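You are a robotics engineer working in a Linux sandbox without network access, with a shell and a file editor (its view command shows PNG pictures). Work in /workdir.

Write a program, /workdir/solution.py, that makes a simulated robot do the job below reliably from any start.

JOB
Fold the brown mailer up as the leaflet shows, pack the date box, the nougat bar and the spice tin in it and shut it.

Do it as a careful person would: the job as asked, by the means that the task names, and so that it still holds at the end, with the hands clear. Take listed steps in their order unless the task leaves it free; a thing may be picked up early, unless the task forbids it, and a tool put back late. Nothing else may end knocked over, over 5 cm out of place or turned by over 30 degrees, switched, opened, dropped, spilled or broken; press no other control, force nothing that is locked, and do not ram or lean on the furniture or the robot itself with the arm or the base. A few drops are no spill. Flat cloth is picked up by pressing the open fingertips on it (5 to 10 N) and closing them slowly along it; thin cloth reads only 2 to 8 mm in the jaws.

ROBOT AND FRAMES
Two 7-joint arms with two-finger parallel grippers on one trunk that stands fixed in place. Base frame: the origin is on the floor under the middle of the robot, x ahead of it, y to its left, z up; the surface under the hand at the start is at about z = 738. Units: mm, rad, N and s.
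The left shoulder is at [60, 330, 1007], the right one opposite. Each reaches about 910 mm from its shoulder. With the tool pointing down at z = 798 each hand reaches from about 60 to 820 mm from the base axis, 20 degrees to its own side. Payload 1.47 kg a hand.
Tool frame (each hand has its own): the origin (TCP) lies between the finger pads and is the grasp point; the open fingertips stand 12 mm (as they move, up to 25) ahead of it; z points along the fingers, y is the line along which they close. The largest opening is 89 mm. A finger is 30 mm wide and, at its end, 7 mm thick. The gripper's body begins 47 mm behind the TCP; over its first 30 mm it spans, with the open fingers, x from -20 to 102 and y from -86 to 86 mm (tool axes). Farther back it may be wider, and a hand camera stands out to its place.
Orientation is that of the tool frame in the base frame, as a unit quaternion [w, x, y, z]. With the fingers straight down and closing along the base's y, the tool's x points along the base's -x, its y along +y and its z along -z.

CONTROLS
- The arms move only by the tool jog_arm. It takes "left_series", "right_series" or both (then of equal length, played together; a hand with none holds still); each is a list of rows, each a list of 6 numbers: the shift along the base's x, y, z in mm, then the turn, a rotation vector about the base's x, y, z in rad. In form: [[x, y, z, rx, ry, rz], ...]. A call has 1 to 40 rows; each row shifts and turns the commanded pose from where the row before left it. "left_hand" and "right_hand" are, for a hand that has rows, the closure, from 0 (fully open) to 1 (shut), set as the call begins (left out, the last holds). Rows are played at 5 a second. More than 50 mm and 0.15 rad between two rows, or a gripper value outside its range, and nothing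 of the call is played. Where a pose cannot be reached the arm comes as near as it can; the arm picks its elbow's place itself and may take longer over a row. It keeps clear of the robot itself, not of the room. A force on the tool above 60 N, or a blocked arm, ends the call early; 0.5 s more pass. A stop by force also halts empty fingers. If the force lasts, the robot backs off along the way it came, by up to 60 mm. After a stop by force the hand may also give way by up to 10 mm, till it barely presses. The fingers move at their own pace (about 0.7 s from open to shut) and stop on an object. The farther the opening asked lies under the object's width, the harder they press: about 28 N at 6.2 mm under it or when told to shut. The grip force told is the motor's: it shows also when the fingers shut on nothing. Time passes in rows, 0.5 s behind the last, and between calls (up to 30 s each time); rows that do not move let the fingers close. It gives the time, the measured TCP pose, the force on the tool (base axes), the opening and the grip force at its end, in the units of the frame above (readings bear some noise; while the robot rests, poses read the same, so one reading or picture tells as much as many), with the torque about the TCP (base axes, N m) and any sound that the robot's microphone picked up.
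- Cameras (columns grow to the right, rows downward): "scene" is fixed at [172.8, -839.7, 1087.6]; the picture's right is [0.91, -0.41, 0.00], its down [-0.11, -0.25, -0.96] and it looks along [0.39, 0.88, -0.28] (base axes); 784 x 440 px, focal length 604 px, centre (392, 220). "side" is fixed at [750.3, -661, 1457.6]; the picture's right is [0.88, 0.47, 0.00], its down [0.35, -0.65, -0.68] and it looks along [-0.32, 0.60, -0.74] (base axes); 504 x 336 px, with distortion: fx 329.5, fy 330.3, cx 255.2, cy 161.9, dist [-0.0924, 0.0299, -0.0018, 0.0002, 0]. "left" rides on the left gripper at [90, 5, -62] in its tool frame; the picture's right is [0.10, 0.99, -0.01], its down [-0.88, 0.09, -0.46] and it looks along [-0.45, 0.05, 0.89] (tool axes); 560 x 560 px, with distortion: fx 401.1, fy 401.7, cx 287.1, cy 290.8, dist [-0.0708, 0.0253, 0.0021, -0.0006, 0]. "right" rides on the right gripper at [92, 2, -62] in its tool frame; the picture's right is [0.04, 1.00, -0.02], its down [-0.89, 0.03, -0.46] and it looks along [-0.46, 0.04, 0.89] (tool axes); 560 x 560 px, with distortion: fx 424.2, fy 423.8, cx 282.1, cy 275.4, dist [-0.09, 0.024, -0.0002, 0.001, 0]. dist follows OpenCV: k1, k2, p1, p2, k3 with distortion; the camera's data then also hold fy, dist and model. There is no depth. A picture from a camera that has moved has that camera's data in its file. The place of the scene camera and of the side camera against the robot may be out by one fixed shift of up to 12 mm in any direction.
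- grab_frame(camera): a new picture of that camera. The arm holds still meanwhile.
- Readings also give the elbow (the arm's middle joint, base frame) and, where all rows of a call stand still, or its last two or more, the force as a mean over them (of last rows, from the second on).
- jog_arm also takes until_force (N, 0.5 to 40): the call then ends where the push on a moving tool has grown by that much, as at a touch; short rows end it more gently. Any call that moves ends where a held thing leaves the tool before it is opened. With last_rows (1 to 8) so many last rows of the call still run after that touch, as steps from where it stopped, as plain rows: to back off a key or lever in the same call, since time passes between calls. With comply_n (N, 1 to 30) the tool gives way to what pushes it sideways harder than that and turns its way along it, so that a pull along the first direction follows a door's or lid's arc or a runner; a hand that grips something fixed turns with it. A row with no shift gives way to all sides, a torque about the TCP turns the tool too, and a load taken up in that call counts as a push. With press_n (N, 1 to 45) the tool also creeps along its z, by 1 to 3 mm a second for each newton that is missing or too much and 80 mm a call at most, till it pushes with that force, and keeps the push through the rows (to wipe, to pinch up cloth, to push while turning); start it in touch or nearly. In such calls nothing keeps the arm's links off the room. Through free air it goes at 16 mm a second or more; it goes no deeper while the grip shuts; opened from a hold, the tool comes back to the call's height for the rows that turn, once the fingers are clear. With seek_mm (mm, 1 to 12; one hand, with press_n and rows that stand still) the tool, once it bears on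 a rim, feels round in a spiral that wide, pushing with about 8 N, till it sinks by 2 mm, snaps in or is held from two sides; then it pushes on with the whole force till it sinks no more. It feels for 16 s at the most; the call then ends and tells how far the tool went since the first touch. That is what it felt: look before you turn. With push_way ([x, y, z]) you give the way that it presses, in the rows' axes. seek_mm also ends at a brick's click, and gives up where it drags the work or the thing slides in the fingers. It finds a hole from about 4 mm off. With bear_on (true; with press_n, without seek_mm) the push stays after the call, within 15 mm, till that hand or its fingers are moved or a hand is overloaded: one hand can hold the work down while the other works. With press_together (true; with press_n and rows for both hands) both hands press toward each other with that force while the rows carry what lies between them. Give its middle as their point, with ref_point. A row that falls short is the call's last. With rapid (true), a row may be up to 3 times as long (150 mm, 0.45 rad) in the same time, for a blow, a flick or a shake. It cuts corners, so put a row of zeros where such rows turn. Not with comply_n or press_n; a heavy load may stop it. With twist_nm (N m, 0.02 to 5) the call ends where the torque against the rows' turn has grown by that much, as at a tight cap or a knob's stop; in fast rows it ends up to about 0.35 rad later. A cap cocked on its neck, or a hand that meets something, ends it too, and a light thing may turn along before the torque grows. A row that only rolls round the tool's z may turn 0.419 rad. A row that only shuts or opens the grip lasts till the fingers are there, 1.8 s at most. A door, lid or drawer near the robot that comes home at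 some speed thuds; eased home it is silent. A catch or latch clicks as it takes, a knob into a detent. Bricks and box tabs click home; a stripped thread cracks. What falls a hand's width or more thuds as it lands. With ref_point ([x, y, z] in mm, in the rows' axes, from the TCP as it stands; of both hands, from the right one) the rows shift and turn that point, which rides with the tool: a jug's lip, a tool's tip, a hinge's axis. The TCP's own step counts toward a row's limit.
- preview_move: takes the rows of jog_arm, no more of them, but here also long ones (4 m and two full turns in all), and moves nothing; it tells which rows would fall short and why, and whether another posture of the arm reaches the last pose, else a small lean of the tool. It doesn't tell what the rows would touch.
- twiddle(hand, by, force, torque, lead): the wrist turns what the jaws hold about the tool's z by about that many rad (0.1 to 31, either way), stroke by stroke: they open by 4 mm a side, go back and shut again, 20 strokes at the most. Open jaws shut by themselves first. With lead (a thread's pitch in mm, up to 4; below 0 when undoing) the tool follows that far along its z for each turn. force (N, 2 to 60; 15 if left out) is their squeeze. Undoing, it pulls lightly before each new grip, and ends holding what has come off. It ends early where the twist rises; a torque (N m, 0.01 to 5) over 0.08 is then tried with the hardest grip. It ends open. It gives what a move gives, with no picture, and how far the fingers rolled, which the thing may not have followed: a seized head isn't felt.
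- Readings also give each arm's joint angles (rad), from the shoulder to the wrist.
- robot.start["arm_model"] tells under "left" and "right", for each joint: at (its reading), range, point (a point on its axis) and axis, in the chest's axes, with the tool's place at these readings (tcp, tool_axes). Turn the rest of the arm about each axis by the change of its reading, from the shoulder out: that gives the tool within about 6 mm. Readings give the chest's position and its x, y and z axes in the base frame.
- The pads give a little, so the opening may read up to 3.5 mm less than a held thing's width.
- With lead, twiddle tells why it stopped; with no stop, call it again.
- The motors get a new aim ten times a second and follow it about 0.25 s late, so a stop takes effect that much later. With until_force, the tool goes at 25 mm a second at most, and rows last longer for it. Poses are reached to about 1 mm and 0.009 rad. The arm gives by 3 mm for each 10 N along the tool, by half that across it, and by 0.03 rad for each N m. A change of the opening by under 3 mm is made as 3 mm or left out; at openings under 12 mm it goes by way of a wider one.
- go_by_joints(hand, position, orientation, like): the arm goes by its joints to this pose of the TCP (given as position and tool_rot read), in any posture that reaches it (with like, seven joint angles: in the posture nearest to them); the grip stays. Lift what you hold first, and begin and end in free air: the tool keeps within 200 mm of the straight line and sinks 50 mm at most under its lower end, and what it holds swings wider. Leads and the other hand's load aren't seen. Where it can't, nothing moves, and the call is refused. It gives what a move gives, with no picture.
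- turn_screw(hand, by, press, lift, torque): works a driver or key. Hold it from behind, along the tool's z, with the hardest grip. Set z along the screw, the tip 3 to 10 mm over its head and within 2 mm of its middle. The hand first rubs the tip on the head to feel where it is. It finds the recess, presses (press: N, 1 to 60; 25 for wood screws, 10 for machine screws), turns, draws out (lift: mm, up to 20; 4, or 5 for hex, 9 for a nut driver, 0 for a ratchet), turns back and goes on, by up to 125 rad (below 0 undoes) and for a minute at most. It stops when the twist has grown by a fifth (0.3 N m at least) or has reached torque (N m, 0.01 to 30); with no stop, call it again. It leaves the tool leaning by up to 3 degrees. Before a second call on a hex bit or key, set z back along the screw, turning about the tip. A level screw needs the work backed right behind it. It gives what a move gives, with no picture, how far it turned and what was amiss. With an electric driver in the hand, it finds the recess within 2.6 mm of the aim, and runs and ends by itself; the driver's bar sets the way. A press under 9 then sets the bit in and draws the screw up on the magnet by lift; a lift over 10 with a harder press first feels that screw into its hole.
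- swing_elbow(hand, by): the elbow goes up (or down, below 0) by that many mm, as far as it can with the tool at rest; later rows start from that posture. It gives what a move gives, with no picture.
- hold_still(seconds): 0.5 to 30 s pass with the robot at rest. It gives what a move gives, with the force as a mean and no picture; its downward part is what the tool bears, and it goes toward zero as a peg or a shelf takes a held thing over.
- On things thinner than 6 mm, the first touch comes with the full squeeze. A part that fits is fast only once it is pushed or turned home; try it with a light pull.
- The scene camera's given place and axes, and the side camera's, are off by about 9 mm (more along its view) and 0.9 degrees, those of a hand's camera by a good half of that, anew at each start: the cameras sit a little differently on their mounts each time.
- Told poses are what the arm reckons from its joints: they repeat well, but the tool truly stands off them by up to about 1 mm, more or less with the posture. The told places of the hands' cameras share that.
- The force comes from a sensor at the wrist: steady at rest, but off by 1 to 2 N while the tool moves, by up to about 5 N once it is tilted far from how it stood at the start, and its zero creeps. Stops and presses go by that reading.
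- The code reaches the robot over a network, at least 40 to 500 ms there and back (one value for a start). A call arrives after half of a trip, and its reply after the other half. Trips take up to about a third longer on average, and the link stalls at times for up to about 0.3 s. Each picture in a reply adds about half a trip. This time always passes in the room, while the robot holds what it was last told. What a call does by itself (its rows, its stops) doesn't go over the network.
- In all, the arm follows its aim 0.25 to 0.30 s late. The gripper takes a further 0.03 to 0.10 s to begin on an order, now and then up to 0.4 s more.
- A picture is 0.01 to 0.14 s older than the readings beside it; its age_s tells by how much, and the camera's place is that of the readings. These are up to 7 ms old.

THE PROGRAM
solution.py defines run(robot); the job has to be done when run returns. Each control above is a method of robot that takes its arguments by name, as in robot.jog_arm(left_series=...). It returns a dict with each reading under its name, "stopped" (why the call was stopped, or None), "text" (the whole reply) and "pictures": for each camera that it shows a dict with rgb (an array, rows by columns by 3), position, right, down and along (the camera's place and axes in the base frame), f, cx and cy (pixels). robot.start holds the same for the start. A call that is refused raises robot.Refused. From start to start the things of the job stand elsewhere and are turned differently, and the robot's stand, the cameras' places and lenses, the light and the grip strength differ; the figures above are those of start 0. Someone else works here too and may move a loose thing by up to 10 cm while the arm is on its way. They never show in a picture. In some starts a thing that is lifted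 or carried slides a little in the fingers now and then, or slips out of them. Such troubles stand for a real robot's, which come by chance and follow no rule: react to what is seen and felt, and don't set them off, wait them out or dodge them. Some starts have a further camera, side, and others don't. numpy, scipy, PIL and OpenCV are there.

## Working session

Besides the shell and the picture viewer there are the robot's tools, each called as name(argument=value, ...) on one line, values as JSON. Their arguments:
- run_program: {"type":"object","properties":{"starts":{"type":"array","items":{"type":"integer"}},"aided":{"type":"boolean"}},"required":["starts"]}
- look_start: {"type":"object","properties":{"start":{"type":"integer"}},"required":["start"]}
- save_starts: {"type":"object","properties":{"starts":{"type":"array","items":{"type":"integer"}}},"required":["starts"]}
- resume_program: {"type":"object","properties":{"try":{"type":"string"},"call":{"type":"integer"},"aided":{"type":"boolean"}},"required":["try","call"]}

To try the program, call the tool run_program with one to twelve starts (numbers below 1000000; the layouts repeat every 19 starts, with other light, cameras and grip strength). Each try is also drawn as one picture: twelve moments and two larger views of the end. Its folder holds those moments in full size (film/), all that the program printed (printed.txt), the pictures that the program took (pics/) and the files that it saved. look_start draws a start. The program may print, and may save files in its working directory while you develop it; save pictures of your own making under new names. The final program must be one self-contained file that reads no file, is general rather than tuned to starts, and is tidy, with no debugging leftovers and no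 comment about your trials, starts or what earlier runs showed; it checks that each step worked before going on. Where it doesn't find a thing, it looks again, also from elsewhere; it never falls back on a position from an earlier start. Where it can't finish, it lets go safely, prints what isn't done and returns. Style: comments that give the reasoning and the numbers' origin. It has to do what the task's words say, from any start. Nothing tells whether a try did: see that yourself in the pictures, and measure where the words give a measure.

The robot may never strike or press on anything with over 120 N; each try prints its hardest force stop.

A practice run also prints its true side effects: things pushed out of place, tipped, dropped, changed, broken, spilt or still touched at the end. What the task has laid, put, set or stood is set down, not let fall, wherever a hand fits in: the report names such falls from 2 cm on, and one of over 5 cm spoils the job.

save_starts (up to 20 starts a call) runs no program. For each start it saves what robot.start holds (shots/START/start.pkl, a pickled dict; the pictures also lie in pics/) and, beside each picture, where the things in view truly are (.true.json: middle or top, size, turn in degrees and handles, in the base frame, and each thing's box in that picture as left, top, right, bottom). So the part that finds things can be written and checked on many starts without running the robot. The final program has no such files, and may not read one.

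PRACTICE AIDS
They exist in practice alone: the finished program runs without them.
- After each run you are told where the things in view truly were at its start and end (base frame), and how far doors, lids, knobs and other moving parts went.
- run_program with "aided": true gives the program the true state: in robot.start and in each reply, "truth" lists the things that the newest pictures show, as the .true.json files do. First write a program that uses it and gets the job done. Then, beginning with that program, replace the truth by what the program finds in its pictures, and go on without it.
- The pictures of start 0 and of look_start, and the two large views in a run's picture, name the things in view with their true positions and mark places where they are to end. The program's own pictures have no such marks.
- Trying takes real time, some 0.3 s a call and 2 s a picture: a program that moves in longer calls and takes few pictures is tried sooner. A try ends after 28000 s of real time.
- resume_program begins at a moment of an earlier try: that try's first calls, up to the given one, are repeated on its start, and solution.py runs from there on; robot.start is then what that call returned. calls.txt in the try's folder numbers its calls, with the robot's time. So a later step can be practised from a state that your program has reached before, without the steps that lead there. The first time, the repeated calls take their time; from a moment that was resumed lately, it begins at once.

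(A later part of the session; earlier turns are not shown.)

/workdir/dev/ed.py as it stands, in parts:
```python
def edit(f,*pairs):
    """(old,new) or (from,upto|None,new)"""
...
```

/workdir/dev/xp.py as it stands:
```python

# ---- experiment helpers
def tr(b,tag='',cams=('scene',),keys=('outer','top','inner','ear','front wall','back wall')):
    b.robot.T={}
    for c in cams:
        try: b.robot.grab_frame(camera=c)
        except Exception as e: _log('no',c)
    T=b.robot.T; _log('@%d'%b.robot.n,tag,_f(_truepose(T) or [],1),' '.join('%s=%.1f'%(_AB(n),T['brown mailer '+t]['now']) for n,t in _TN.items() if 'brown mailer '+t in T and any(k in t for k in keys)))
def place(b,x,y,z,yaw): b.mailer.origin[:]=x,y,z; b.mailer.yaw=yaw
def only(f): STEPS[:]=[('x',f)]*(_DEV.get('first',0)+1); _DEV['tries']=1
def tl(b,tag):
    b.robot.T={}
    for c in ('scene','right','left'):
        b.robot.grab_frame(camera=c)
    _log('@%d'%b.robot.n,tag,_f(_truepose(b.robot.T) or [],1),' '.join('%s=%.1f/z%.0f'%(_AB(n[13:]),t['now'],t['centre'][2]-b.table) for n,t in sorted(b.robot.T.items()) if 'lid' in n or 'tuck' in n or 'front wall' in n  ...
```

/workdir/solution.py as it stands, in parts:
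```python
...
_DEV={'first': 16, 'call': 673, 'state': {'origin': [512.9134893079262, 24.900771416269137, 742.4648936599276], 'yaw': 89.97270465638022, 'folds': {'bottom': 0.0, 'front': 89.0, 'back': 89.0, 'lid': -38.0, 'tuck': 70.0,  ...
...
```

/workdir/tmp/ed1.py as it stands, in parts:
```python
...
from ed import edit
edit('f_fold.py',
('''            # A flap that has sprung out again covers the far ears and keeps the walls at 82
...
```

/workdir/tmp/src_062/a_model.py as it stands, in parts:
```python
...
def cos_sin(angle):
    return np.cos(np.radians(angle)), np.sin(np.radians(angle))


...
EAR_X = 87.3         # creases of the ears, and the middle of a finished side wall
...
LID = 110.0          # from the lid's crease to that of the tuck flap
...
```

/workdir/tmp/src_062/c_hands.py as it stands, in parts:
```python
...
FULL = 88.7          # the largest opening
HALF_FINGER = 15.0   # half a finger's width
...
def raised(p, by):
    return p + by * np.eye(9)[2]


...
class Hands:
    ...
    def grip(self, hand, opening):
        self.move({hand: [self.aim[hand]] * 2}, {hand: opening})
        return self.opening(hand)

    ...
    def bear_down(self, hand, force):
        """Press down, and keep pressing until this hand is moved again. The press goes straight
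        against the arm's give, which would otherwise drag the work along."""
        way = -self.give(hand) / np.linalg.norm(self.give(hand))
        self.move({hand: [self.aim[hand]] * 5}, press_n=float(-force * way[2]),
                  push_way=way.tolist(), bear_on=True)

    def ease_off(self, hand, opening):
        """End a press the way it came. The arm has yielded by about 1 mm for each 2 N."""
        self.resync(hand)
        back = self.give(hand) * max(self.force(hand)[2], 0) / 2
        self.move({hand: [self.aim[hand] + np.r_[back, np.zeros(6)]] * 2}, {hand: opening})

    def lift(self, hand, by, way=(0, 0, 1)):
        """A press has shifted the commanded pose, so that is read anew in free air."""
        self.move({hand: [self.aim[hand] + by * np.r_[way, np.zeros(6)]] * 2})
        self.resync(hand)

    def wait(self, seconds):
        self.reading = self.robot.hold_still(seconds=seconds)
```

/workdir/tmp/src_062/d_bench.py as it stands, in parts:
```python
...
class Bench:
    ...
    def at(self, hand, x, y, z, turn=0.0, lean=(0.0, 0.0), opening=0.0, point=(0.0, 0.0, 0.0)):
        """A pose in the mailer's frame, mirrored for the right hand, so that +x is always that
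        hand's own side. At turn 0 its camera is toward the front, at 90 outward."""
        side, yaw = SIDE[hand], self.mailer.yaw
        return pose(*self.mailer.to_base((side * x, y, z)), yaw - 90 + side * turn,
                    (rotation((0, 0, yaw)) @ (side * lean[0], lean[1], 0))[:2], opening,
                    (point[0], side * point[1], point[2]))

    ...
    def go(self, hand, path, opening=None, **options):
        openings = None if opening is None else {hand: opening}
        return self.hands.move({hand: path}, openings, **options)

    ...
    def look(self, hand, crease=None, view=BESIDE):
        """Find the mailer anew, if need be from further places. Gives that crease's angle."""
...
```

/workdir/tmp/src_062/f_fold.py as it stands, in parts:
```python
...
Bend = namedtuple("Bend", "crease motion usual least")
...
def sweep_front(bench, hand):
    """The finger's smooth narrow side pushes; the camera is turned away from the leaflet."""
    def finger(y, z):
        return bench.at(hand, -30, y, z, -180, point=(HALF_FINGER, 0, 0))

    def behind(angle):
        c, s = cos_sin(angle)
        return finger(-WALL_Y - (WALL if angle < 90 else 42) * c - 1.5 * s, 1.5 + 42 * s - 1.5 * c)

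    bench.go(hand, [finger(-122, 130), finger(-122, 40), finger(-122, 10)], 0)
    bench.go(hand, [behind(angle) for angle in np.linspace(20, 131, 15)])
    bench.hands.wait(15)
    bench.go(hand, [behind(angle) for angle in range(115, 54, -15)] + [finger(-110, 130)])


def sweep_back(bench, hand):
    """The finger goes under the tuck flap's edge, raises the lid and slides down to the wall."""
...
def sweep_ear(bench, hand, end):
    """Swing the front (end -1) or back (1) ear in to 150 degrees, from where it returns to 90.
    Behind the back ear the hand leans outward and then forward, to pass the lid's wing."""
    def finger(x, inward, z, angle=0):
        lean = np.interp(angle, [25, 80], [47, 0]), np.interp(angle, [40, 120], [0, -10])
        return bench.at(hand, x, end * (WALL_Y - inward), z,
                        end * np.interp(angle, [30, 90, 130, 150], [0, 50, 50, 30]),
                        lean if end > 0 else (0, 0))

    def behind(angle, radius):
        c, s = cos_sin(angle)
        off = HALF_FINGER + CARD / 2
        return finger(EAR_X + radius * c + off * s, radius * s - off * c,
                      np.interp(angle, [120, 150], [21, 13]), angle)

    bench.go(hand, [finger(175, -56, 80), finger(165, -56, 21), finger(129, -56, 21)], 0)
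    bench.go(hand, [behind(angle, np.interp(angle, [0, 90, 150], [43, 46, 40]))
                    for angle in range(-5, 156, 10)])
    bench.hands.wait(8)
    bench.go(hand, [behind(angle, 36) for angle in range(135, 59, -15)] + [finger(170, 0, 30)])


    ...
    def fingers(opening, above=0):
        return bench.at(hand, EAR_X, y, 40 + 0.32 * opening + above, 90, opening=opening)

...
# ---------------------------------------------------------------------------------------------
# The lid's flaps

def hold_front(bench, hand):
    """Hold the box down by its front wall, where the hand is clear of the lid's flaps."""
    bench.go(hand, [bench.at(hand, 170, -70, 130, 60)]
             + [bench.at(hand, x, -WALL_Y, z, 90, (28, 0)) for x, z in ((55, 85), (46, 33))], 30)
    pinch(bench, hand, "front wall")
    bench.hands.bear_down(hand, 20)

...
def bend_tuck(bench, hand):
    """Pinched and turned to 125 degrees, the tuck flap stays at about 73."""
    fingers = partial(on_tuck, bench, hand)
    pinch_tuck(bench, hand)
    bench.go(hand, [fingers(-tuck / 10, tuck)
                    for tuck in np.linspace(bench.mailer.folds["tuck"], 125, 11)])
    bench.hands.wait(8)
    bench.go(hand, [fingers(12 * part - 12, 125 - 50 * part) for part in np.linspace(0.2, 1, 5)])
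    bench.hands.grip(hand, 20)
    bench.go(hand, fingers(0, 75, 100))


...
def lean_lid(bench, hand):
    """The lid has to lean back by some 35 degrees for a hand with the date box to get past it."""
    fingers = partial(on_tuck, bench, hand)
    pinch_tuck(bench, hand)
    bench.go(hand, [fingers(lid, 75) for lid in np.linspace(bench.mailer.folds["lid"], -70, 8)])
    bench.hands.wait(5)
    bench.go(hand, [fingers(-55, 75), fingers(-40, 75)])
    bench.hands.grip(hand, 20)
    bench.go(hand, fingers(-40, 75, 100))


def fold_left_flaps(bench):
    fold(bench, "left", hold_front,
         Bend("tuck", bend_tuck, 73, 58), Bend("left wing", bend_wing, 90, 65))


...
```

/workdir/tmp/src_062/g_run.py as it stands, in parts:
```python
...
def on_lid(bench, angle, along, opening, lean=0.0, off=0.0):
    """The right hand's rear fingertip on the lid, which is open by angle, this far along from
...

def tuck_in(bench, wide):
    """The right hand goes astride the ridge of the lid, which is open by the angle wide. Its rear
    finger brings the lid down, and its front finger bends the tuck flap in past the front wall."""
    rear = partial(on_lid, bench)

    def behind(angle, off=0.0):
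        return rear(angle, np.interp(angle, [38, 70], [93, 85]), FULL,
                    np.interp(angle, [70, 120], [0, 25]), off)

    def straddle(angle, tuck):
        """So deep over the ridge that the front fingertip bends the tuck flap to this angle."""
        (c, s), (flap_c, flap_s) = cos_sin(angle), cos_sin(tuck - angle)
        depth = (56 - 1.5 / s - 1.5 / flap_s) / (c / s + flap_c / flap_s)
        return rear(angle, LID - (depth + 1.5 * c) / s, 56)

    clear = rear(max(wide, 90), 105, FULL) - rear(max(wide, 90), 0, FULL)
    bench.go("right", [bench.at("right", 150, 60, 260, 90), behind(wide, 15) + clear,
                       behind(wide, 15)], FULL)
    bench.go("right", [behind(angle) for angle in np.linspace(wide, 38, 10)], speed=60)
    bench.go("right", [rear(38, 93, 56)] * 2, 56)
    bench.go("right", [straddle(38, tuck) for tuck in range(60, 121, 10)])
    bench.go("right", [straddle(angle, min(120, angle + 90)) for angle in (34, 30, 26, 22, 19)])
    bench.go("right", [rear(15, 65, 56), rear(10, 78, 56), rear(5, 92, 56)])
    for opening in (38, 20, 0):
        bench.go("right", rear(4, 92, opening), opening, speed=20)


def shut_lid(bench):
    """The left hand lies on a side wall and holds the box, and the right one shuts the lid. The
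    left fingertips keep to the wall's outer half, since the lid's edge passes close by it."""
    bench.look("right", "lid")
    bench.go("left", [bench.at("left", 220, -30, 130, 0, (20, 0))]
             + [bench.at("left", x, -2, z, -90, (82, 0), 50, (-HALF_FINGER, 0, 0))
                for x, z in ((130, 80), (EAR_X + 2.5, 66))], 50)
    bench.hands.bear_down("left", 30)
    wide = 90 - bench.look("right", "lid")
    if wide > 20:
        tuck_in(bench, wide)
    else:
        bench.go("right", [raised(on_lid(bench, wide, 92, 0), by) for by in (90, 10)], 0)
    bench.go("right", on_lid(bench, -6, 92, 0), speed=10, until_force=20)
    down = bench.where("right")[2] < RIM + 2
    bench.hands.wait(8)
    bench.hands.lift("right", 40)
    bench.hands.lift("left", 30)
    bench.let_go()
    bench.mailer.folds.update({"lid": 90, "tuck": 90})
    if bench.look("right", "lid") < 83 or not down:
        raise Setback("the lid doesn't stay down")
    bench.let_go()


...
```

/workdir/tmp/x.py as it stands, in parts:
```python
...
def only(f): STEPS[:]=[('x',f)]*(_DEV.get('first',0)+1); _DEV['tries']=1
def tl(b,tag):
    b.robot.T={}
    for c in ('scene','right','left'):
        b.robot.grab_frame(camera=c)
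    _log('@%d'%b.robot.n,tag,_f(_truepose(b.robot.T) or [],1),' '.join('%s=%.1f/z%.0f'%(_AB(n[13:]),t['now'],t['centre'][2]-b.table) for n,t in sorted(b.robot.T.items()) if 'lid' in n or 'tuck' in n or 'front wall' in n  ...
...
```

resume_program(try="062_start29", call=673, aided=true)

```text
start 29: the program ran to its end; ended at 1755 s after 70 calls; force stops 0; side effects: none; picture: runs/063_start29/film.png
truly, at the start (base frame, mm): brown mailer middle [449.0, -32.0, 744.0], turned 169.0 degrees; date box middle [589.0, -384.0, 751.0], turned 119.0 degrees; brown mailer inside top [448.0, -36.0, 745.0], turned 169.0 degrees; nougat bar middle [487.0, 230.0, 751.0], turned 127.0 degrees; spice tin middle [440.0, -409.0, 752.0], turned -105.0 degrees; brown mailer right front ear middle [356.0, 72.0, 744.0], turned to -0.0 degrees (shut 90.0, open 0.0); brown mailer front wall middle [466.0, 51.0, 744.0], turned to 0.0 degrees (shut 90.0, open 0.0); brown mailer right outer wall middle [331.0, -9.0, 744.0], turned to -0.0 degrees (shut 90.0, open 0.0); brown mailer tuck flap middle [400.0, -277.0, 744.0], turned to -0.0 degrees (shut 90.0, open 0.0); brown mailer right wall top middle [300.0, -2.0, 744.0], turned to -0.0 degrees (shut 90.0, open 0.0); brown mailer right inner wall middle [269.0, 4.0, 744.0], turned to -0.0 degrees (shut 90.0, open 0.0); brown mailer left lid wing middle [514.0, -219.0, 744.0], turned to 0.0 degrees (shut 90.0, open 0.0); brown mailer right back ear middle [322.0, -93.0, 744.0], turned to 0.0 degrees (shut 90.0, open 0.0); brown mailer left front ear middle [576.0, 28.0, 744.0], turned to -0.0 degrees (shut 90.0, open 0.0); brown mailer lid middle [415.0, -199.0, 744.0], turned to -0.0 degrees (shut 90.0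, open 0.0); brown mailer back wall middle [432.0, -116.0, 744.0], turned to -0.0 degrees (shut 90.0, open 0.0)
truly, at the end (base frame, mm): brown mailer middle [511.0, 26.0, 744.0], turned 92.0 degrees; date box middle [483.0, 24.0, 754.0], turned 91.0 degrees; brown mailer inside top [507.0, 26.0, 745.0], turned 92.0 degrees; nougat bar middle [531.0, 27.0, 754.0], turned 91.0 degrees; spice tin middle [501.0, 25.0, 773.0], turned -102.0 degrees; brown mailer lid middle [510.0, 26.0, 806.0], turned to 84.6 degrees (shut 90.0, open 0.0); brown mailer tuck flap middle [565.0, 28.0, 785.0], turned to 94.5 degrees (shut 90.0, open 0.0); brown mailer front wall middle [568.0, 28.0, 773.0], turned to 89.4 degrees (shut 90.0, open 0.0); brown mailer left wall top middle [514.0, -62.0, 802.0], turned to 93.2 degrees (shut 90.0, open 0.0); brown mailer left lid wing middle [516.0, -53.0, 785.0], turned to 91.0 degrees (shut 90.0, open 0.0); brown mailer right wall top middle [508.0, 114.0, 802.0], turned to 88.7 degrees (shut 90.0, open 0.0); brown mailer right lid wing middle [510.0, 106.0, 785.0], turned to 89.9 degrees (shut 90.0, open 0.0); brown mailer left front ear middle [546.0, -60.0, 772.0], turned to 89.5 degrees (shut 90.0, open 0.0); brown mailer left inner wall middle [514.0, -58.0, 773.0], turned to 86.1 degrees (shut 90.0, open 0.0); brown mailer right front ear middle [539.0, 115.0, 772.0], turned to 89.5 degrees (shut 90.0, open 0.0); brown mailer back wall middle [455.0, 24.0, 773.0], turned to 91.0 degrees (shut 90.0, open 0.0)
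truly, parts that move: brown mailer right front ear turns from 90 (shut) to 0 (open) degrees: -0 at the start, -0 to 151.1 on the way, 89.5 at the end; brown mailer front wall turns from 90 (shut) to 0 (open) degrees: 0 at the start, 0 to 120.5 on the way, 89.4 at the end; brown mailer right outer wall turns from 90 (shut) to 0 (open) degrees: -0 at the start, -0.7 to 90.4 on the way, 89.5 at the end; brown mailer tuck flap turns from 90 (shut) to 0 (open) degrees: -0 at the start, -0 to 122 on the way, 94.5 at the end; brown mailer right wall top turns from 90 (shut) to 0 (open) degrees: -0 at the start, -0.3 to 99.5 on the way, 88.7 at the end; brown mailer right inner wall turns from 90 (shut) to 0 (open) degrees: -0 at the start, -0 to 109.1 on the way, 90.6 at the end; brown mailer left lid wing turns from 90 (shut) to 0 (open) degrees: 0 at the start, -0.2 to 153.1 on the way, 91 at the end; brown mailer right back ear turns from 90 (shut) to 0 (open) degrees: 0 at the start, 0 to 152.5 on the way, 89.5 at the end
The mailer is folded, packed and shut.
```

```bash
cd /workdir && grep "^@" runs/063*/log.txt | cut -c1-200
```

```text
@675 look [512.2 25.5 742.5 90.0] err[-0.8 0.5 -0.0] sh[0.69 0.75 0.69 0.75] F=89 B=89 L=-36(-40) T=70(72) LW=94(90) RW=92(91)
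@679 look [512.6 24.3 742.5 89.5] err[-0.1 0.2 -0.4] sh[0.79 0.78 0.79 0.78] F=89(90) B=89(90) L=-36(-40) T=70(72) LW=94(90) RW=92(91)
@692 tucked [517.8 23.7 91.2] FW=89.3/z31 LLW=91.0/z43 L=85.6/z64 RLW=89.9/z43 TF=93.5/z42
@697 pressed [517.8 23.7 91.2] FW=89.1/z31 LLW=91.0/z36 L=91.1/z58 RLW=89.9/z36 TF=88.4/z30
@701 up [517.8 23.7 91.2] FW=89.3/z31 LLW=91.0/z45 L=82.7/z66 RLW=89.9/z45 TF=95.8/z47
@705 5s [517.8 23.7 91.2] FW=89.3/z31 LLW=91.0/z45 L=82.7/z66 RLW=89.9/z45 TF=95.8/z47
@709 left off [512.2 26.1 92.0] FW=89.3/z31 LLW=91.0/z45 L=82.7/z66 RLW=89.9/z45 TF=95.8/z47
@713 15s [512.2 26.1 92.0] FW=89.3/z31 LLW=91.0/z45 L=82.7/z66 RLW=89.9/z45 TF=95.8/z47
@717 15s [512.2 26.1 92.0] FW=89.3/z31 LLW=91.0/z45 L=82.7/z66 RLW=89.9/z45 TF=95.8/z47
@722 left free [512.3 26.0 92.0] BW=90.7/z31 FW=89.3/z31 LLW=91.0/z45 L=82.7/z66 RLW=89.9/z45 TF=95.8/z47
@727 pressed 30 [513.3 27.3 92.5] BW=91.0/z31 FW=89.4/z31 LLW=91.0/z36 L=91.4/z58 RLW=89.9/z36 TF=88.1/z30
@731 up [510.7 26.0 92.0] BW=91.0/z31 FW=89.4/z31 LLW=91.0/z43 L=84.6/z64 RLW=89.9/z43 TF=94.5/z43
@735 15s [510.7 26.0 92.0] BW=91.0/z31 FW=89.4/z31 LLW=91.0/z43 L=84.6/z64 RLW=89.9/z43 TF=94.5/z43
@739 15s [510.7 26.0 92.0] BW=91.0/z31 FW=89.4/z31 LLW=91.0/z43 L=84.6/z64 RLW=89.9/z43 TF=94.5/z43
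@743 15s [510.7 26.0 92.0] BW=91.0/z31 FW=89.4/z31 LLW=91.0/z43 L=84.6/z64 RLW=89.9/z43 TF=94.5/z43
```

```bash
cd /workdir; cat > tmp/x1.py <<'E'
_DEV['fd']=1
def x(bench):
    b=bench
    bench.look("right", "lid")
    bench.go("left", [bench.at("left", 220, -30, 130, 0, (20, 0))]
             + [bench.at("left", x, -2, z, -90, (82, 0), 50, (-HALF_FINGER, 0, 0))
                for x, z in ((130, 80), (EAR_X+2.5, 66))], 50)
    bench.hands.bear_down("left", 30)
    wide = 90 - bench.look("right", "lid")
    tuck_in(bench, wide)
    for dwell in (5,25):
        bench.go("right", on_lid(bench, -6, 92, 0), speed=10, until_force=20)
        b.hands.wait(dwell)
        tl(b,'pressed')
        for a in (-2,0,2,4,6,10):
            bench.go("right", [on_lid(bench, a, 92, 0)]*6, speed=3)
        tl(b,'up')
    b.hands.wait(15); tl(b,'15s')
    b.hands.ease_off('left',50); tl(b,'left eased')
    bench.hands.lift("left", 30)
    tl(b,'left off')
only(x)
E
cat dev/xp.py tmp/x1.py > tmp/x.py; dev/mk first=16 run=062_start29 extra=tmp/x.py spy=tuck_in
```

```text
resume at call 673
```

resume_program(try="062_start29", call=673, aided=true)

```text
start 29: the program ran to its end; ended at 1715 s after 76 calls; force stops 0; side effects: none; picture: runs/064_start29/film.png
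truly, at the start (base frame, mm): brown mailer middle [449.0, -32.0, 744.0], turned 169.0 degrees; date box middle [589.0, -384.0, 751.0], turned 119.0 degrees; brown mailer inside top [448.0, -36.0, 745.0], turned 169.0 degrees; nougat bar middle [487.0, 230.0, 751.0], turned 127.0 degrees; spice tin middle [440.0, -409.0, 752.0], turned -105.0 degrees; brown mailer right front ear middle [356.0, 72.0, 744.0], turned to -0.0 degrees (shut 90.0, open 0.0); brown mailer front wall middle [466.0, 51.0, 744.0], turned to 0.0 degrees (shut 90.0, open 0.0); brown mailer right outer wall middle [331.0, -9.0, 744.0], turned to -0.0 degrees (shut 90.0, open 0.0); brown mailer tuck flap middle [400.0, -277.0, 744.0], turned to -0.0 degrees (shut 90.0, open 0.0); brown mailer right wall top middle [300.0, -2.0, 744.0], turned to -0.0 degrees (shut 90.0, open 0.0); brown mailer right inner wall middle [269.0, 4.0, 744.0], turned to -0.0 degrees (shut 90.0, open 0.0); brown mailer left lid wing middle [514.0, -219.0, 744.0], turned to 0.0 degrees (shut 90.0, open 0.0); brown mailer right back ear middle [322.0, -93.0, 744.0], turned to 0.0 degrees (shut 90.0, open 0.0); brown mailer left front ear middle [576.0, 28.0, 744.0], turned to -0.0 degrees (shut 90.0, open 0.0); brown mailer lid middle [415.0, -199.0, 744.0], turned to -0.0 degrees (shut 90.0, open 0.0); brown mailer back wall middle [432.0, -116.0, 744.0], turned to -0.0 degrees (shut 90.0, open 0.0)
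truly, at the end (base frame, mm): brown mailer middle [512.0, 24.0, 744.0], turned 90.0 degrees; date box middle [483.0, 22.0, 754.0], turned 89.0 degrees; brown mailer inside top [508.0, 24.0, 745.0], turned 90.0 degrees; nougat bar middle [532.0, 24.0, 754.0], turned 89.0 degrees; spice tin middle [501.0, 23.0, 773.0], turned -104.0 degrees; brown mailer right wall top middle [512.0, 112.0, 802.0], turned to 88.6 degrees (shut 90.0, open 0.0); brown mailer lid middle [512.0, 24.0, 804.0], turned to 87.0 degrees (shut 90.0, open 0.0); brown mailer tuck flap middle [566.0, 24.0, 780.0], turned to 92.4 degrees (shut 90.0, open 0.0); brown mailer right lid wing middle [513.0, 103.0, 783.0], turned to 89.9 degrees (shut 90.0, open 0.0); brown mailer front wall middle [569.0, 24.0, 773.0], turned to 89.3 degrees (shut 90.0, open 0.0); brown mailer right outer wall middle [512.0, 115.0, 773.0], turned to 89.5 degrees (shut 90.0, open 0.0); brown mailer right inner wall middle [512.0, 108.0, 774.0], turned to 90.6 degrees (shut 90.0, open 0.0); brown mailer left wall top middle [513.0, -64.0, 802.0], turned to 93.2 degrees (shut 90.0, open 0.0); brown mailer left lid wing middle [514.0, -55.0, 783.0], turned to 90.9 degrees (shut 90.0, open 0.0); brown mailer left front ear middle [545.0, -64.0, 772.0], turned to 89.5 degrees (shut 90.0, open 0.0); brown mailer left inner wall middle [513.0, -60.0, 773.0], turned to 86.1 degrees (shut 90.0, open 0.0)
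truly, parts that move: brown mailer right front ear turns from 90 (shut) to 0 (open) degrees: -0 at the start, -0 to 90 on the way, 89.5 at the end; brown mailer front wall turns from 90 (shut) to 0 (open) degrees: 0 at the start, 0 to 89.9 on the way, 89.3 at the end; brown mailer right outer wall turns from 90 (shut) to 0 (open) degrees: -0 at the start, -0 to 90.4 on the way, 89.5 at the end; brown mailer tuck flap turns from 90 (shut) to 0 (open) degrees: -0 at the start, -0 to 118.2 on the way, 92.4 at the end; brown mailer right wall top turns from 90 (shut) to 0 (open) degrees: -0 at the start, -0 to 88.6 on the way, 88.6 at the end; brown mailer right inner wall turns from 90 (shut) to 0 (open) degrees: -0 at the start, -0 to 90.7 on the way, 90.6 at the end; brown mailer left lid wing turns from 90 (shut) to 0 (open) degrees: 0 at the start, 0 to 91 on the way, 90.9 at the end; brown mailer right back ear turns from 90 (shut) to 0 (open) degrees: 0 at the start, 0 to 90 on the way, 90 at the end
The mailer is folded, packed and shut.
```

```bash
cd /workdir; sed -n '7,70p' runs/064*/log.txt | sed 's/L\[[89][^R]*R\[/R[/; s/ [LR][OTI]=[0-9.]*//g' | cut -c1-150
```

```text
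@679 look [514.0 24.0 742.5 90.5] err[-0.2 0.4 -0.2] sh[0.74 0.74 0.74 0.74] F=89(90) B=89(90) L=-36(-40) T=70(72) LW=94(90) RW=92(91)
 680 tuck_in:1603 t1567 R[-1.2 79.9 137.8]F[0.1 0.9 1.1]w88.8/0.1 
      ~ F=89.9 B=90.1 L=-39.8 T=72.0 LW=89.9 RW=91.0
 683 tuck_in:1605 t1573 R[-0.1 -59.5 118.2]F[-0.4 3.5 0.3]w88.8/0.2 
      ~ F=89.9 B=91.3 L=48.2 T=72.0 LW=89.9 RW=91.0
 686 tuck_in:1606 t1576 R[-0.2 -44.0 118.8]F[0.6 1.4 1.5]w56.4/0.8 
      ~ F=89.9 B=91.3 L=48.2 T=72.0 LW=89.9 RW=91.0
 689 tuck_in:1607 t1580 R[-0.1 -10.1 93.4]F[-0.4 -2.0 2.9]w56.8/2.2 
      ~ F=89.9 B=90.1 L=52.6 T=118.2 LW=89.9 RW=91.0
 692 tuck_in:1608 t1584 R[0.0 -18.1 81.5]F[-2.4 4.2 7.6]w58.4/6.3 
      ~ F=89.9 B=91.3 L=61.2 T=112.8 LW=89.9 RW=91.0
 695 tuck_in:1609 t1586 R[0.3 -62.3 68.9]F[0.2 2.1 1.2]w54.7/0.6 stopped in row 3 (right hand): the held thing left the tool
      ~ F=89.6 L=83.1 T=95.9 LW=89.9 RW=91.0
 698 tuck_in:1609 t1589 R[0.1 -62.4 69.2]F[-0.3 1.5 1.0]w54.7/0.6 
      ~ F=89.6 L=83.2 T=95.8 LW=89.9 RW=91.0
 701 tuck_in:1611 t1593 R[0.4 -54.8 66.9]F[1.5 0.6 1.8]w37.9/0.1 
      ~ F=89.4 L=85.2 T=94.0 LW=89.9 RW=91.0
 704 tuck_in:1611 t1596 R[-0.9 -46.2 67.2]F[0.2 -0.3 1.0]w20.4/0 
      ~ F=89.3 L=85.6 T=93.6 LW=89.9 RW=91.0
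 707 tuck_in:1611 t1599 R[-0.1 -36.2 66.4]F[0.0 0.3 0.7]w0.0/21 
      ~ F=89.3 B=90.4 L=86.0 T=93.2 LW=89.9 RW=91.0
 710 x:1793 t1603 R[-0.2 -36.5 56.6]F[-3.0 4.2 11.9]w0.0/22 
 711 x:1794/wait t1609 R[-0.1 -36.6 56.6]F[-2.7 3.9 11.9]w0.0/22 
@714 pressed [517.2 24.1 91.2] BW=91.2/z31 FW=89.2/z31 LLW=91.0/z36 L=91.2/z58 RLW=89.9/z36 TF=88.3/z30
 715 x:1797 t1615 R[-0.0 -35.9 57.3]F[0.1 0.9 0.7]w0.0/21 
 716 x:1797 t1618 R[0.5 -36.3 60.3]F[0.2 1.0 0.8]w0.0/22 
 717 x:1797 t1622 R[-0.3 -35.9 62.8]F[0.0 0.9 0.6]w0.0/22 
 718 x:1797 t1625 R[-0.1 -35.7 66.0]F[0.1 0.8 0.3]w0.0/21 
 719 x:1797 t1628 R[0.2 -35.5 69.1]F[-0.1 0.8 0.1]w0.0/21 
 720 x:1797 t1632 R[-0.1 -34.3 75.5]F[0.2 0.9 0.1]w0.0/21 
@723 up [515.7 23.3 90.5] BW=90.9/z31 FW=89.4/z31 LLW=91.0/z41 L=86.8/z62 RLW=89.9/z41 TF=92.6/z39
 724 x:1793 t1638 R[-0.2 -35.5 56.8]F[-3.4 4.9 11.7]w0.0/21 
 725 x:1794/wait t1664 R[0.2 -36.0 56.8]F[-3.0 4.2 11.4]w0.0/22 
@728 pressed [516.2 23.5 90.7] FW=89.1/z31 LLW=91.0/z36 L=91.1/z58 RLW=89.9/z36 TF=88.4/z30
 729 x:1797 t1670 R[0.1 -35.8 57.1]F[-0.2 -0.2 2.6]w0.0/21 
 730 x:1797 t1674 R[-0.5 -35.6 59.6]F[0.1 0.3 0.6]w0.0/21 
 731 x:1797 t1677 R[-0.0 -35.6 61.7]F[0.2 0.4 0.5]w0.0/21 
 732 x:1797 t1680 R[-0.3 -35.8 65.0]F[0.1 0.3 0.2]w0.0/21 
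 733 x:1797 t1683 R[-0.1 -35.5 68.5]F[0.2 0.1 0.1]w0.0/22 
 734 x:1797 t1687 R[-0.3 -34.3 74.8]F[0.0 0.5 -0.1]w0.0/21 
@737 up [515.7 23.3 90.5] BW=90.9/z31 FW=89.3/z31 LLW=91.0/z40 L=87.3/z62 RLW=89.9/z40 TF=92.2/z38
 738 x:1799/wait t1706 L[88.9 -2.2 73.4]F[0.5 -4.0 28.2]w50.0/0.6 
@741 15s [515.7 23.3 90.5] BW=90.9/z31 FW=89.3/z31 LLW=90.9/z41 L=87.1/z62 RLW=89.9/z41 TF=92.3/z38
 742 ease_off:571 t1709 L[88.9 -0.5 73.5]F[-0.2 -3.1 2.5]w50.0/0.1 
@745 left eased [513.7 24.0 90.3] FW=89.3/z31 LLW=90.9/z41 L=87.1/z62 RLW=89.9/z41 TF=92.4/z38
 746 x:1801/lift t1712 L[89.3 1.1 100.9]F[-0.4 -2.0 -4.1]w50.0/0 
@749 left off [512.2 24.1 90.1] FW=89.3/z31 LLW=90.9/z41 L=87.0/z62 RLW=89.9/z41 TF=92.4/z38
## The mailer is folded, packed and shut.
## end t1712 real 323 cpu 2
```

```bash
cd /workdir; python - <<'E'
import sys,re; sys.path.insert(0,'dev')
from ed import edit
s=open('src/g_run.py').read()
a=s.index('def tuck_in'); b=s.index('def shut_lid')
s=s[:a]+'''def tuck_in(bench, wide):
    """The right hand goes astride the ridge of the lid, which is open by the angle wide. Its rear
    finger brings the lid down, and its front finger bends the tuck flap in past the front wall."""
    rear = partial(on_lid, bench)

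    def behind(angle, off=0.0):
        return rear(angle, np.interp(angle, [38, 70, 110, 130], [93, 87, 87, 94]), FULL,
                    np.interp(angle, [70, 120], [10, 25]), off)

    def straddle(angle, tuck, lean):
        """So deep over the ridge that the front fingertip bends the tuck flap to this angle."""
        (c, s), (flap_c, flap_s) = cos_sin(angle - lean), cos_sin(tuck - angle + lean)
        depth = (56 - 1.5 / s - 1.5 / flap_s) / (c / s + flap_c / flap_s)
        return rear(angle, LID - (depth + 1.5 * c) / s, 56, lean)

    clear = rear(max(wide, 90), 105, FULL) - rear(max(wide, 90), 0, FULL)
    bench.go("right", [bench.at("right", 150, 60, 260, 90), behind(wide, 15) + clear,
                       behind(wide, 15)], FULL)
    bench.go("right", [behind(angle) for angle in np.linspace(wide, 38, 10)], speed=60)
    bench.go("right", [rear(38, 93, 56, 10)] * 2, 56)
    tuck = TUCKED + 3 * bench.tries
    bench.go("right", [straddle(38, *bend) for bend in np.linspace((50, 10), (tuck, 0), 8)])
    # The hand turns with the lid, because a finger that slid along the sprung flap would lock it.
    # Once the flap's end is under the rim, the hand moves on toward the front and lets it go.
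    bench.go("right", [straddle(angle, tuck, angle - 38) for angle in range(35, 22, -3)])
    bench.go("right", [rear(angle, along, 56, lean) for angle, along, lean in
                       ((22, 62, -17), (17, 72, -8), (10, 82, 0), (5, 92, 0))], speed=25)
    for opening in (38, 20, 0):
        bench.go("right", rear(4, 92, opening), opening, speed=20)


'''+s[b:]
open('src/g_run.py','w').write(s)
edit('g_run.py',('''    bench.hands.wait(8)
    bench.hands.lift("right", 40)
''','''    bench.hands.wait(15)
    # Only the tuck flap's friction keeps the lid down, and a lid that is let go fast jumps up.
    bench.go("right", raised(bench.hands.aim["right"], 16), speed=2)
    bench.hands.lift("right", 30)
'''))
edit('f_fold.py',('''# The lid's flaps

''','''# The lid's flaps

# The tuck flap passes the front wall when it is bent by over 104 degrees. The less it is ever bent
# beyond that, the harder it springs against the wall afterwards, and the better it holds the lid.
TUCKED = 115.0


'''),
('''    """Pinched and turned to 125 degrees, the tuck flap stays at about 73."""''','''    """The tuck flap is pinched and turned, and keeps about half of that bend."""'''),
('''"tuck"], 125, 11)])
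    bench.hands.wait(8)
    bench.go(hand, [fingers(12 * part - 12, 125 - 50 * part) for part in np.linspace(0.2, 1, 5)])
    bench.hands.grip(hand, 20)
    bench.go(hand, fingers(0, 75, 100))''','''"tuck"], TUCKED, 11)])
    bench.go(hand, [fingers(*folds) for folds in np.linspace((-TUCKED / 10, TUCKED), (0, 60), 6)])
    bench.hands.grip(hand, 20)
    bench.go(hand, fingers(0, 60, 100))'''),
('fingers(lid, 75) for','fingers(lid, 65) for'),
('[fingers(-55, 75), fingers(-40, 75)]','[fingers(-55, 65), fingers(-40, 60)]'),
('fingers(-40, 75, 100)','fingers(-40, 60, 100)'),
('Bend("tuck", bend_tuck, 73, 58)','Bend("tuck", bend_tuck, 58, 46)'))
E
dev/mk first=11 run=062_start29 spy=tuck_in,shut_lid
```

```text
resume at call 358
```

resume_program(try="062_start29", call=358, aided=true)

```text
start 29: the program ran to its end; ended at 1532 s after 307 calls; force stops 0; side effects: none; picture: runs/065_start29/film.png
truly, at the start (base frame, mm): brown mailer middle [449.0, -32.0, 744.0], turned 169.0 degrees; date box middle [589.0, -384.0, 751.0], turned 119.0 degrees; brown mailer inside top [448.0, -36.0, 745.0], turned 169.0 degrees; nougat bar middle [487.0, 230.0, 751.0], turned 127.0 degrees; spice tin middle [440.0, -409.0, 752.0], turned -105.0 degrees; brown mailer right front ear middle [356.0, 72.0, 744.0], turned to -0.0 degrees (shut 90.0, open 0.0); brown mailer front wall middle [466.0, 51.0, 744.0], turned to 0.0 degrees (shut 90.0, open 0.0); brown mailer right outer wall middle [331.0, -9.0, 744.0], turned to -0.0 degrees (shut 90.0, open 0.0); brown mailer tuck flap middle [400.0, -277.0, 744.0], turned to -0.0 degrees (shut 90.0, open 0.0); brown mailer right wall top middle [300.0, -2.0, 744.0], turned to -0.0 degrees (shut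 90.0, open 0.0); brown mailer right inner wall middle [269.0, 4.0, 744.0], turned to -0.0 degrees (shut 90.0, open 0.0); brown mailer left lid wing middle [514.0, -219.0, 744.0], turned to 0.0 degrees (shut 90.0, open 0.0); brown mailer right back ear middle [322.0, -93.0, 744.0], turned to 0.0 degrees (shut 90.0, open 0.0); brown mailer left front ear middle [576.0, 28.0, 744.0], turned to -0.0 degrees (shut 90.0, open 0.0); brown mailer lid middle [415.0, -199.0, 744.0], turned to -0.0 degrees (shut 90.0, open 0.0); brown mailer back wall middle [432.0, -116.0, 744.0], turned to -0.0 degrees (shut 90.0, open 0.0)
truly, at the end (base frame, mm): brown mailer middle [517.0, 28.0, 744.0], turned 92.0 degrees; date box middle [486.0, 26.0, 754.0], turned 91.0 degrees; brown mailer inside top [513.0, 28.0, 745.0], turned 92.0 degrees; nougat bar middle [536.0, 30.0, 754.0], turned 91.0 degrees; spice tin middle [506.0, 30.0, 773.0], turned -103.0 degrees; brown mailer right wall top middle [514.0, 115.0, 802.0], turned to 88.6 degrees (shut 90.0, open 0.0); brown mailer left wall top middle [519.0, -60.0, 802.0], turned to 93.2 degrees (shut 90.0, open 0.0); brown mailer right front ear middle [546.0, 116.0, 772.0], turned to 89.5 degrees (shut 90.0, open 0.0); brown mailer right outer wall middle [514.0, 119.0, 773.0], turned to 89.5 degrees (shut 90.0, open 0.0); brown mailer left outer wall middle [519.0, -63.0, 773.0], turned to 89.5 degrees (shut 90.0, open 0.0); brown mailer left front ear middle [551.0, -59.0, 772.0], turned to 89.5 degrees (shut 90.0, open 0.0); brown mailer right lid wing middle [514.0, 107.0, 778.0], turned to 89.7 degrees (shut 90.0, open 0.0); brown mailer right inner wall middle [515.0, 112.0, 774.0], turned to 90.7 degrees (shut 90.0, open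 0.0); brown mailer left lid wing middle [518.0, -52.0, 778.0], turned to 90.1 degrees (shut 90.0, open 0.0); brown mailer left inner wall middle [519.0, -56.0, 773.0], turned to 86.0 degrees (shut 90.0, open 0.0); brown mailer left back ear middle [488.0, -61.0, 771.0], turned to 89.5 degrees (shut 90.0, open 0.0)
truly, parts that move: brown mailer right front ear turns from 90 (shut) to 0 (open) degrees: -0 at the start, -0 to 151.1 on the way, 89.5 at the end; brown mailer front wall turns from 90 (shut) to 0 (open) degrees: 0 at the start, 0 to 120.5 on the way, 89.4 at the end; brown mailer right outer wall turns from 90 (shut) to 0 (open) degrees: -0 at the start, -0.7 to 90.4 on the way, 89.5 at the end; brown mailer tuck flap turns from 90 (shut) to 0 (open) degrees: -0 at the start, -0 to 112.1 on the way, 88 at the end; brown mailer right wall top turns from 90 (shut) to 0 (open) degrees: -0 at the start, -0.3 to 99.5 on the way, 88.6 at the end; brown mailer right inner wall turns from 90 (shut) to 0 (open) degrees: -0 at the start, -0 to 109.1 on the way, 90.7 at the end; brown mailer left lid wing turns from 90 (shut) to 0 (open) degrees: 0 at the start, -0.2 to 151.5 on the way, 90.1 at the end; brown mailer right back ear turns from 90 (shut) to 0 (open) degrees: 0 at the start, 0 to 152.5 on the way, 89.5 at the end
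The mailer is folded, packed and shut.
```

```bash
cd /workdir; dev/sm 065 170; dev/st 065_start29 16 0 250 | sed 's/L\[[89][^R]*R\[/R[/; s/ [LR][OTI]=[0-9.]*//g' | cut -c1-150 | sed -n '8,50p'
```

```text
--- /workdir/runs/065_start29/log.txt
== 11 fold the tuck flap and the left wing (try 0) call 358 t904
@360 look [517.6 27.3 742.5 88.5] err[-0.4 1.3 -0.3] sh[0.94 0.94] F=89 B=89 RI=90(86)
@365 look [516.1 24.9 742.5 88.5] err[-0.7 1.5 -0.2] sh[0.83 0.81 0.83 0.81] F=89(91) B=89(89) RI=90(86)
@374 look [519.9 25.5 742.5 89.1] err[3.2 1.6 0.1] sh[0.74 0.74 0.74 0.74] F=89(90) B=89(90) T=58 RI=90(86)
@376 look [518.7 25.9 742.5 88.9] err[2.0 2.0 -0.1] sh[0.74 0.74 0.74 0.74] F=89(91) B=89(90) T=58(58) RI=90(86)
@390 look [517.7 25.8 742.5 88.8] err[1.1 1.9 0.1] sh[0.76 0.75 0.76 0.75] F=89(91) B=89(90) T=58(58) LW=94 RI=90(86)
== 12 fold the right wing and lean the lid back (try 0) call 393 t1007
@395 look [517.2 23.5 742.5 88.5] err[1.2 0.2 -0.2] sh[0.82 0.82] F=89 B=89 T=58(58) LW=94(90)
@400 look [519.3 25.4 742.5 88.5] err[0.5 -0.6 -0.3] sh[0.73 0.73 0.73 0.73] F=89(91) B=89(90) T=58(58) LW=94(90)
@414 look [517.9 26.6 742.5 88.6] err[-1.4 -0.5 -0.3] sh[0.56 0.58 0.57 0.58] F=89(91) B=89(89) T=58(58) LW=94(90) RW=92
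@416 look [518.6 26.9 742.5 89.2] err[-0.7 -0.2 0.2] sh[0.83 0.83 0.83 0.83] F=89(91) B=89(89) T=58 LW=94(90) RW=92 RI=90(86)
@426 look [519.9 27.2 742.5 88.3] err[0.6 0.2 -0.6] sh[0.62 0.62 0.62 0.62] F=89(91) B=89(90) L=-38 T=58 LW=94(90) RW=92 RI=90(86)
== 13 pack the date box (try 0) call 429 t1117
@487 look [517.6 27.9 742.5 88.3] err[-0.7 0.8 -0.6] sh[0.74 0.74] F=89(91) B=89(90) L=-38(-41) T=58(58) LW=94(90) RW=92
@490 look [517.6 28.6 742.5 88.5] err[-0.7 1.6 -0.5] sh[0.56 0.56] F=89(91) B=89(90) L=-38(-41) T=58 LW=94(90) RW=92(90) RI=90(86)
@499 look [518.4 26.9 742.5 88.8] err[0.4 -0.3 0.0] sh[0.75 0.75] F=89 B=89 L=-38(-41) T=58(58) LW=94(90) RW=92(90) RI=90(86)
@507 look [513.6 26.6 742.5 88.9] err[0.6 -0.1 0.2] sh[0.76 0.76] F=89 B=89 L=-38(-40) T=58(58) LW=94(90) RW=92(90) RI=90(86)
== 14 pack the nougat bar (try 0) call 509 t1253
@563 look [514.0 27.2 742.5 88.2] err[0.7 0.5 -0.8] sh[0.78 0.78] F=89 B=89 L=-38 T=58(58) LW=94(90) RW=92(90) RI=90(86)
@566 look [514.2 27.1 742.5 88.2] err[1.0 0.6 -0.5] sh[0.62 0.62] F=89(90) B=89(90) L=-38(-40) T=58 LW=94(90) RW=92(90) RI=90(86)
@575 look [517.3 28.2 742.5 89.0] err[1.3 1.8 -0.4] sh[0.69 0.69] F=89 B=89 L=-38(-40) T=58(58) LW=94(90) RW=92(90) RI=90(86)
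== 15 pack the spice tin (try 0) call 577 t1365
@586 look [516.7 27.7 742.5 89.2] err[0.4 1.6 0.2] sh[0.76 0.76] F=89(90) B=89(90) L=-38(-40) T=58(58) LW=94(90) RW=92(90)
@589 look [516.0 28.1 742.5 88.7] err[-0.4 2.0 -0.2] sh[0.71 0.71] F=89(90) B=89(90) L=-38(-40) T=58 LW=94(90) RW=92(90) RI=90(86)
@597 look [516.7 26.7 742.5 89.1] err[-0.3 0.5 -0.3] sh[0.75 0.75] F=89 B=89 L=-38(-40) T=58(58) LW=94(90) RW=92(90) RI=90(86)
== 16 shut the lid (try 0) call 599 t1412
@603 look [516.8 27.2 742.5 88.2] err[0.1 0.8 -0.8] sh[0.72 0.72 0.72 0.72] F=89 B=89 L=-38(-40) T=58(58) LW=94(90) RW=92(90)
@613 look [518.7 25.5 742.5 88.8] err[0.4 0.6 -0.7] sh[0.74 0.74 0.74 0.74] F=89(90) B=89(90) L=-38(-40) T=58(58) LW=94(90) RW=92(90)
@664 look [517.7 28.0 742.5 91.1] err[1.1 0.3 -0.5] sh[0.76 0.76 0.76 0.76] F=89 B=89 LW=94(90) RW=92(90) RI=90(86)
## The mailer is folded, packed and shut.
## end t1531 real 757 cpu 9
      ~ F=89.8 B=90.3 L=-40.3 T=58.0 LW=89.7 RW=90.1
 610 shut_lid:1630/look t1431 R[-150.2 0.1 257.6]F[0 1 0]w88.8/0 
      ~ F=89.8 B=90.3 L=-40.3 T=58.0 LW=89.7 RW=90.1
@613 look [518.7 25.5 742.5 88.8] err[0.4 0.6 -0.7] sh[0.74 0.74 0.74 0.74] F=89(90) B=89(90) L=-38(-40) T=58(58) LW=94(90) RW=92(90)
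 614 tuck_in:1607 t1437 R[0.6 87.0 141.1]F[-0 1 0]w88.8/0 
      ~ F=89.8 B=90.3 L=-40.3 T=58.0 LW=89.7 RW=90.1
 617 tuck_in:1609 t1444 R[-0.1 -58.2 126.0]F[0 3 0]w88.8/0.6 
      ~ F=89.8 L=47.6 T=57.9 LW=89.7 RW=90.1
 620 tuck_in:1610 t1446 R[0.1 -42.4 123.8]F[-0 2 1]w56.4/1.4 
      ~ F=89.8 L=47.6 T=57.9 LW=89.7 RW=90.1
 623 tuck_in:1612 t1450 R[-0.8 -14.2 95.4]F[-1 -2 3]w56.8/2.2 
      ~ F=89.8 L=53.1 T=109.0 LW=89.7 RW=90.1
 626 tuck_in:1615 t1454 R[-0.8 -19.6 76.0]F[-0 -3 2]w56.4/1.6 
      ~ F=89.8 L=68.0 T=110.1 LW=89.7 RW=90.1
 629 tuck_in:1616 t1458 R[-0.1 -62.7 69.3]F[0 2 2]w56.4/0.7 
      ~ F=89.1 L=82.7 T=96.0 LW=89.7 RW=90.1
 632 tuck_in:1619 t1462 R[0.0 -53.9 67.9]F[0 -1 1]w37.7/0 
      ~ F=89.2 L=84.2 T=94.8 LW=89.7 RW=90.1
 635 tuck_in:1619 t1464 R[-0.0 -45.2 68.4]F[-0 -0 1]w20.0/0.6 
      ~ F=89.2 L=85.8 T=93.3 LW=89.7 RW=90.1
 638 tuck_in:1619 t1468 R[-0.0 -35.1 67.6]F[0 1 0]w0.0/22 
      ~ F=89.2 L=86.0 T=93.1 LW=89.7 RW=90.1
 641 shut_lid:1635 t1472 R[0.3 -35.7 56.9]F[-2 2 9]w0.0/22 
      ~ F=89.3 L=91.4 T=88.1 LW=89.7 RW=90.1
 644 shut_lid:1637/wait t1489 R[0.4 -35.9 56.9]F[-2 2 8]w0.0/22 
      ~ F=89.4 L=91.4 T=88.1 LW=89.7 RW=90.1
 647 shut_lid:1639 t1500 R[0.5 -34.5 67.6]F[0 1 0]w0.0/23 
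      ~ F=89.4 L=91.5 T=88.0 LW=89.7 RW=90.1
 650 shut_lid:1640/lift t1502 R[0.3 -35.1 98.2]F[-0 1 1]w0.0/22 
      ~ F=89.4 L=91.5 T=88.0 LW=89.7 RW=90.1
 653 shut_lid:1641/lift t1505 L[92.8 3.4 83.9]F[-1 -2 -4]w50.0/0.1 
      ~ F=89.4 L=91.5 T=88.0 LW=89.7 RW=90.1
 656 ease_off:571 t1508 L[96.4 3.4 84.3]F[-1 -2 -4]w68.0/0.1 
 657 free:693/lift t1510 L[185.0 2.6 97.2]F[-1 -2 -4]w68.0/0.1 
 658 ease_off:571 t1512 R[0.2 -35.3 96.8]F[-0 1 0]w18.1/0.1 
 659 free:693/lift t1514 R[0.6 -35.5 187.5]F[0 1 0]w18.1/0 
 660 let_go:708 t1520 L[230.2 -26.6 155.3]F[1 -0 -0]w68.0/0.1 R[-229.6 -35.6 149.4]F[0 1 1]w18.1/0 
 661 shut_lid:1644/look t1524 R[-149.4 0.3 257.0]F[-0 1 0]w88.8/0 
      ~ LW=89.7 RW=90.1
@664 look [517.7 28.0 742.5 91.1] err[1.1 0.3 -0.5] sh[0.76 0.76 0.76 0.76] F=89 B=89 LW=94(90) RW=92(90)(86)
 665 let_go:708 t1531 L[229.0 -36.7 155.0]F[0 -0 -0]w68.0/0 R[-230.9 -27.2 163.7]F[0 1 0]w88.8/0 
## The mailer is folded, packed and shut.
## end t1531 real 757 cpu 9
```

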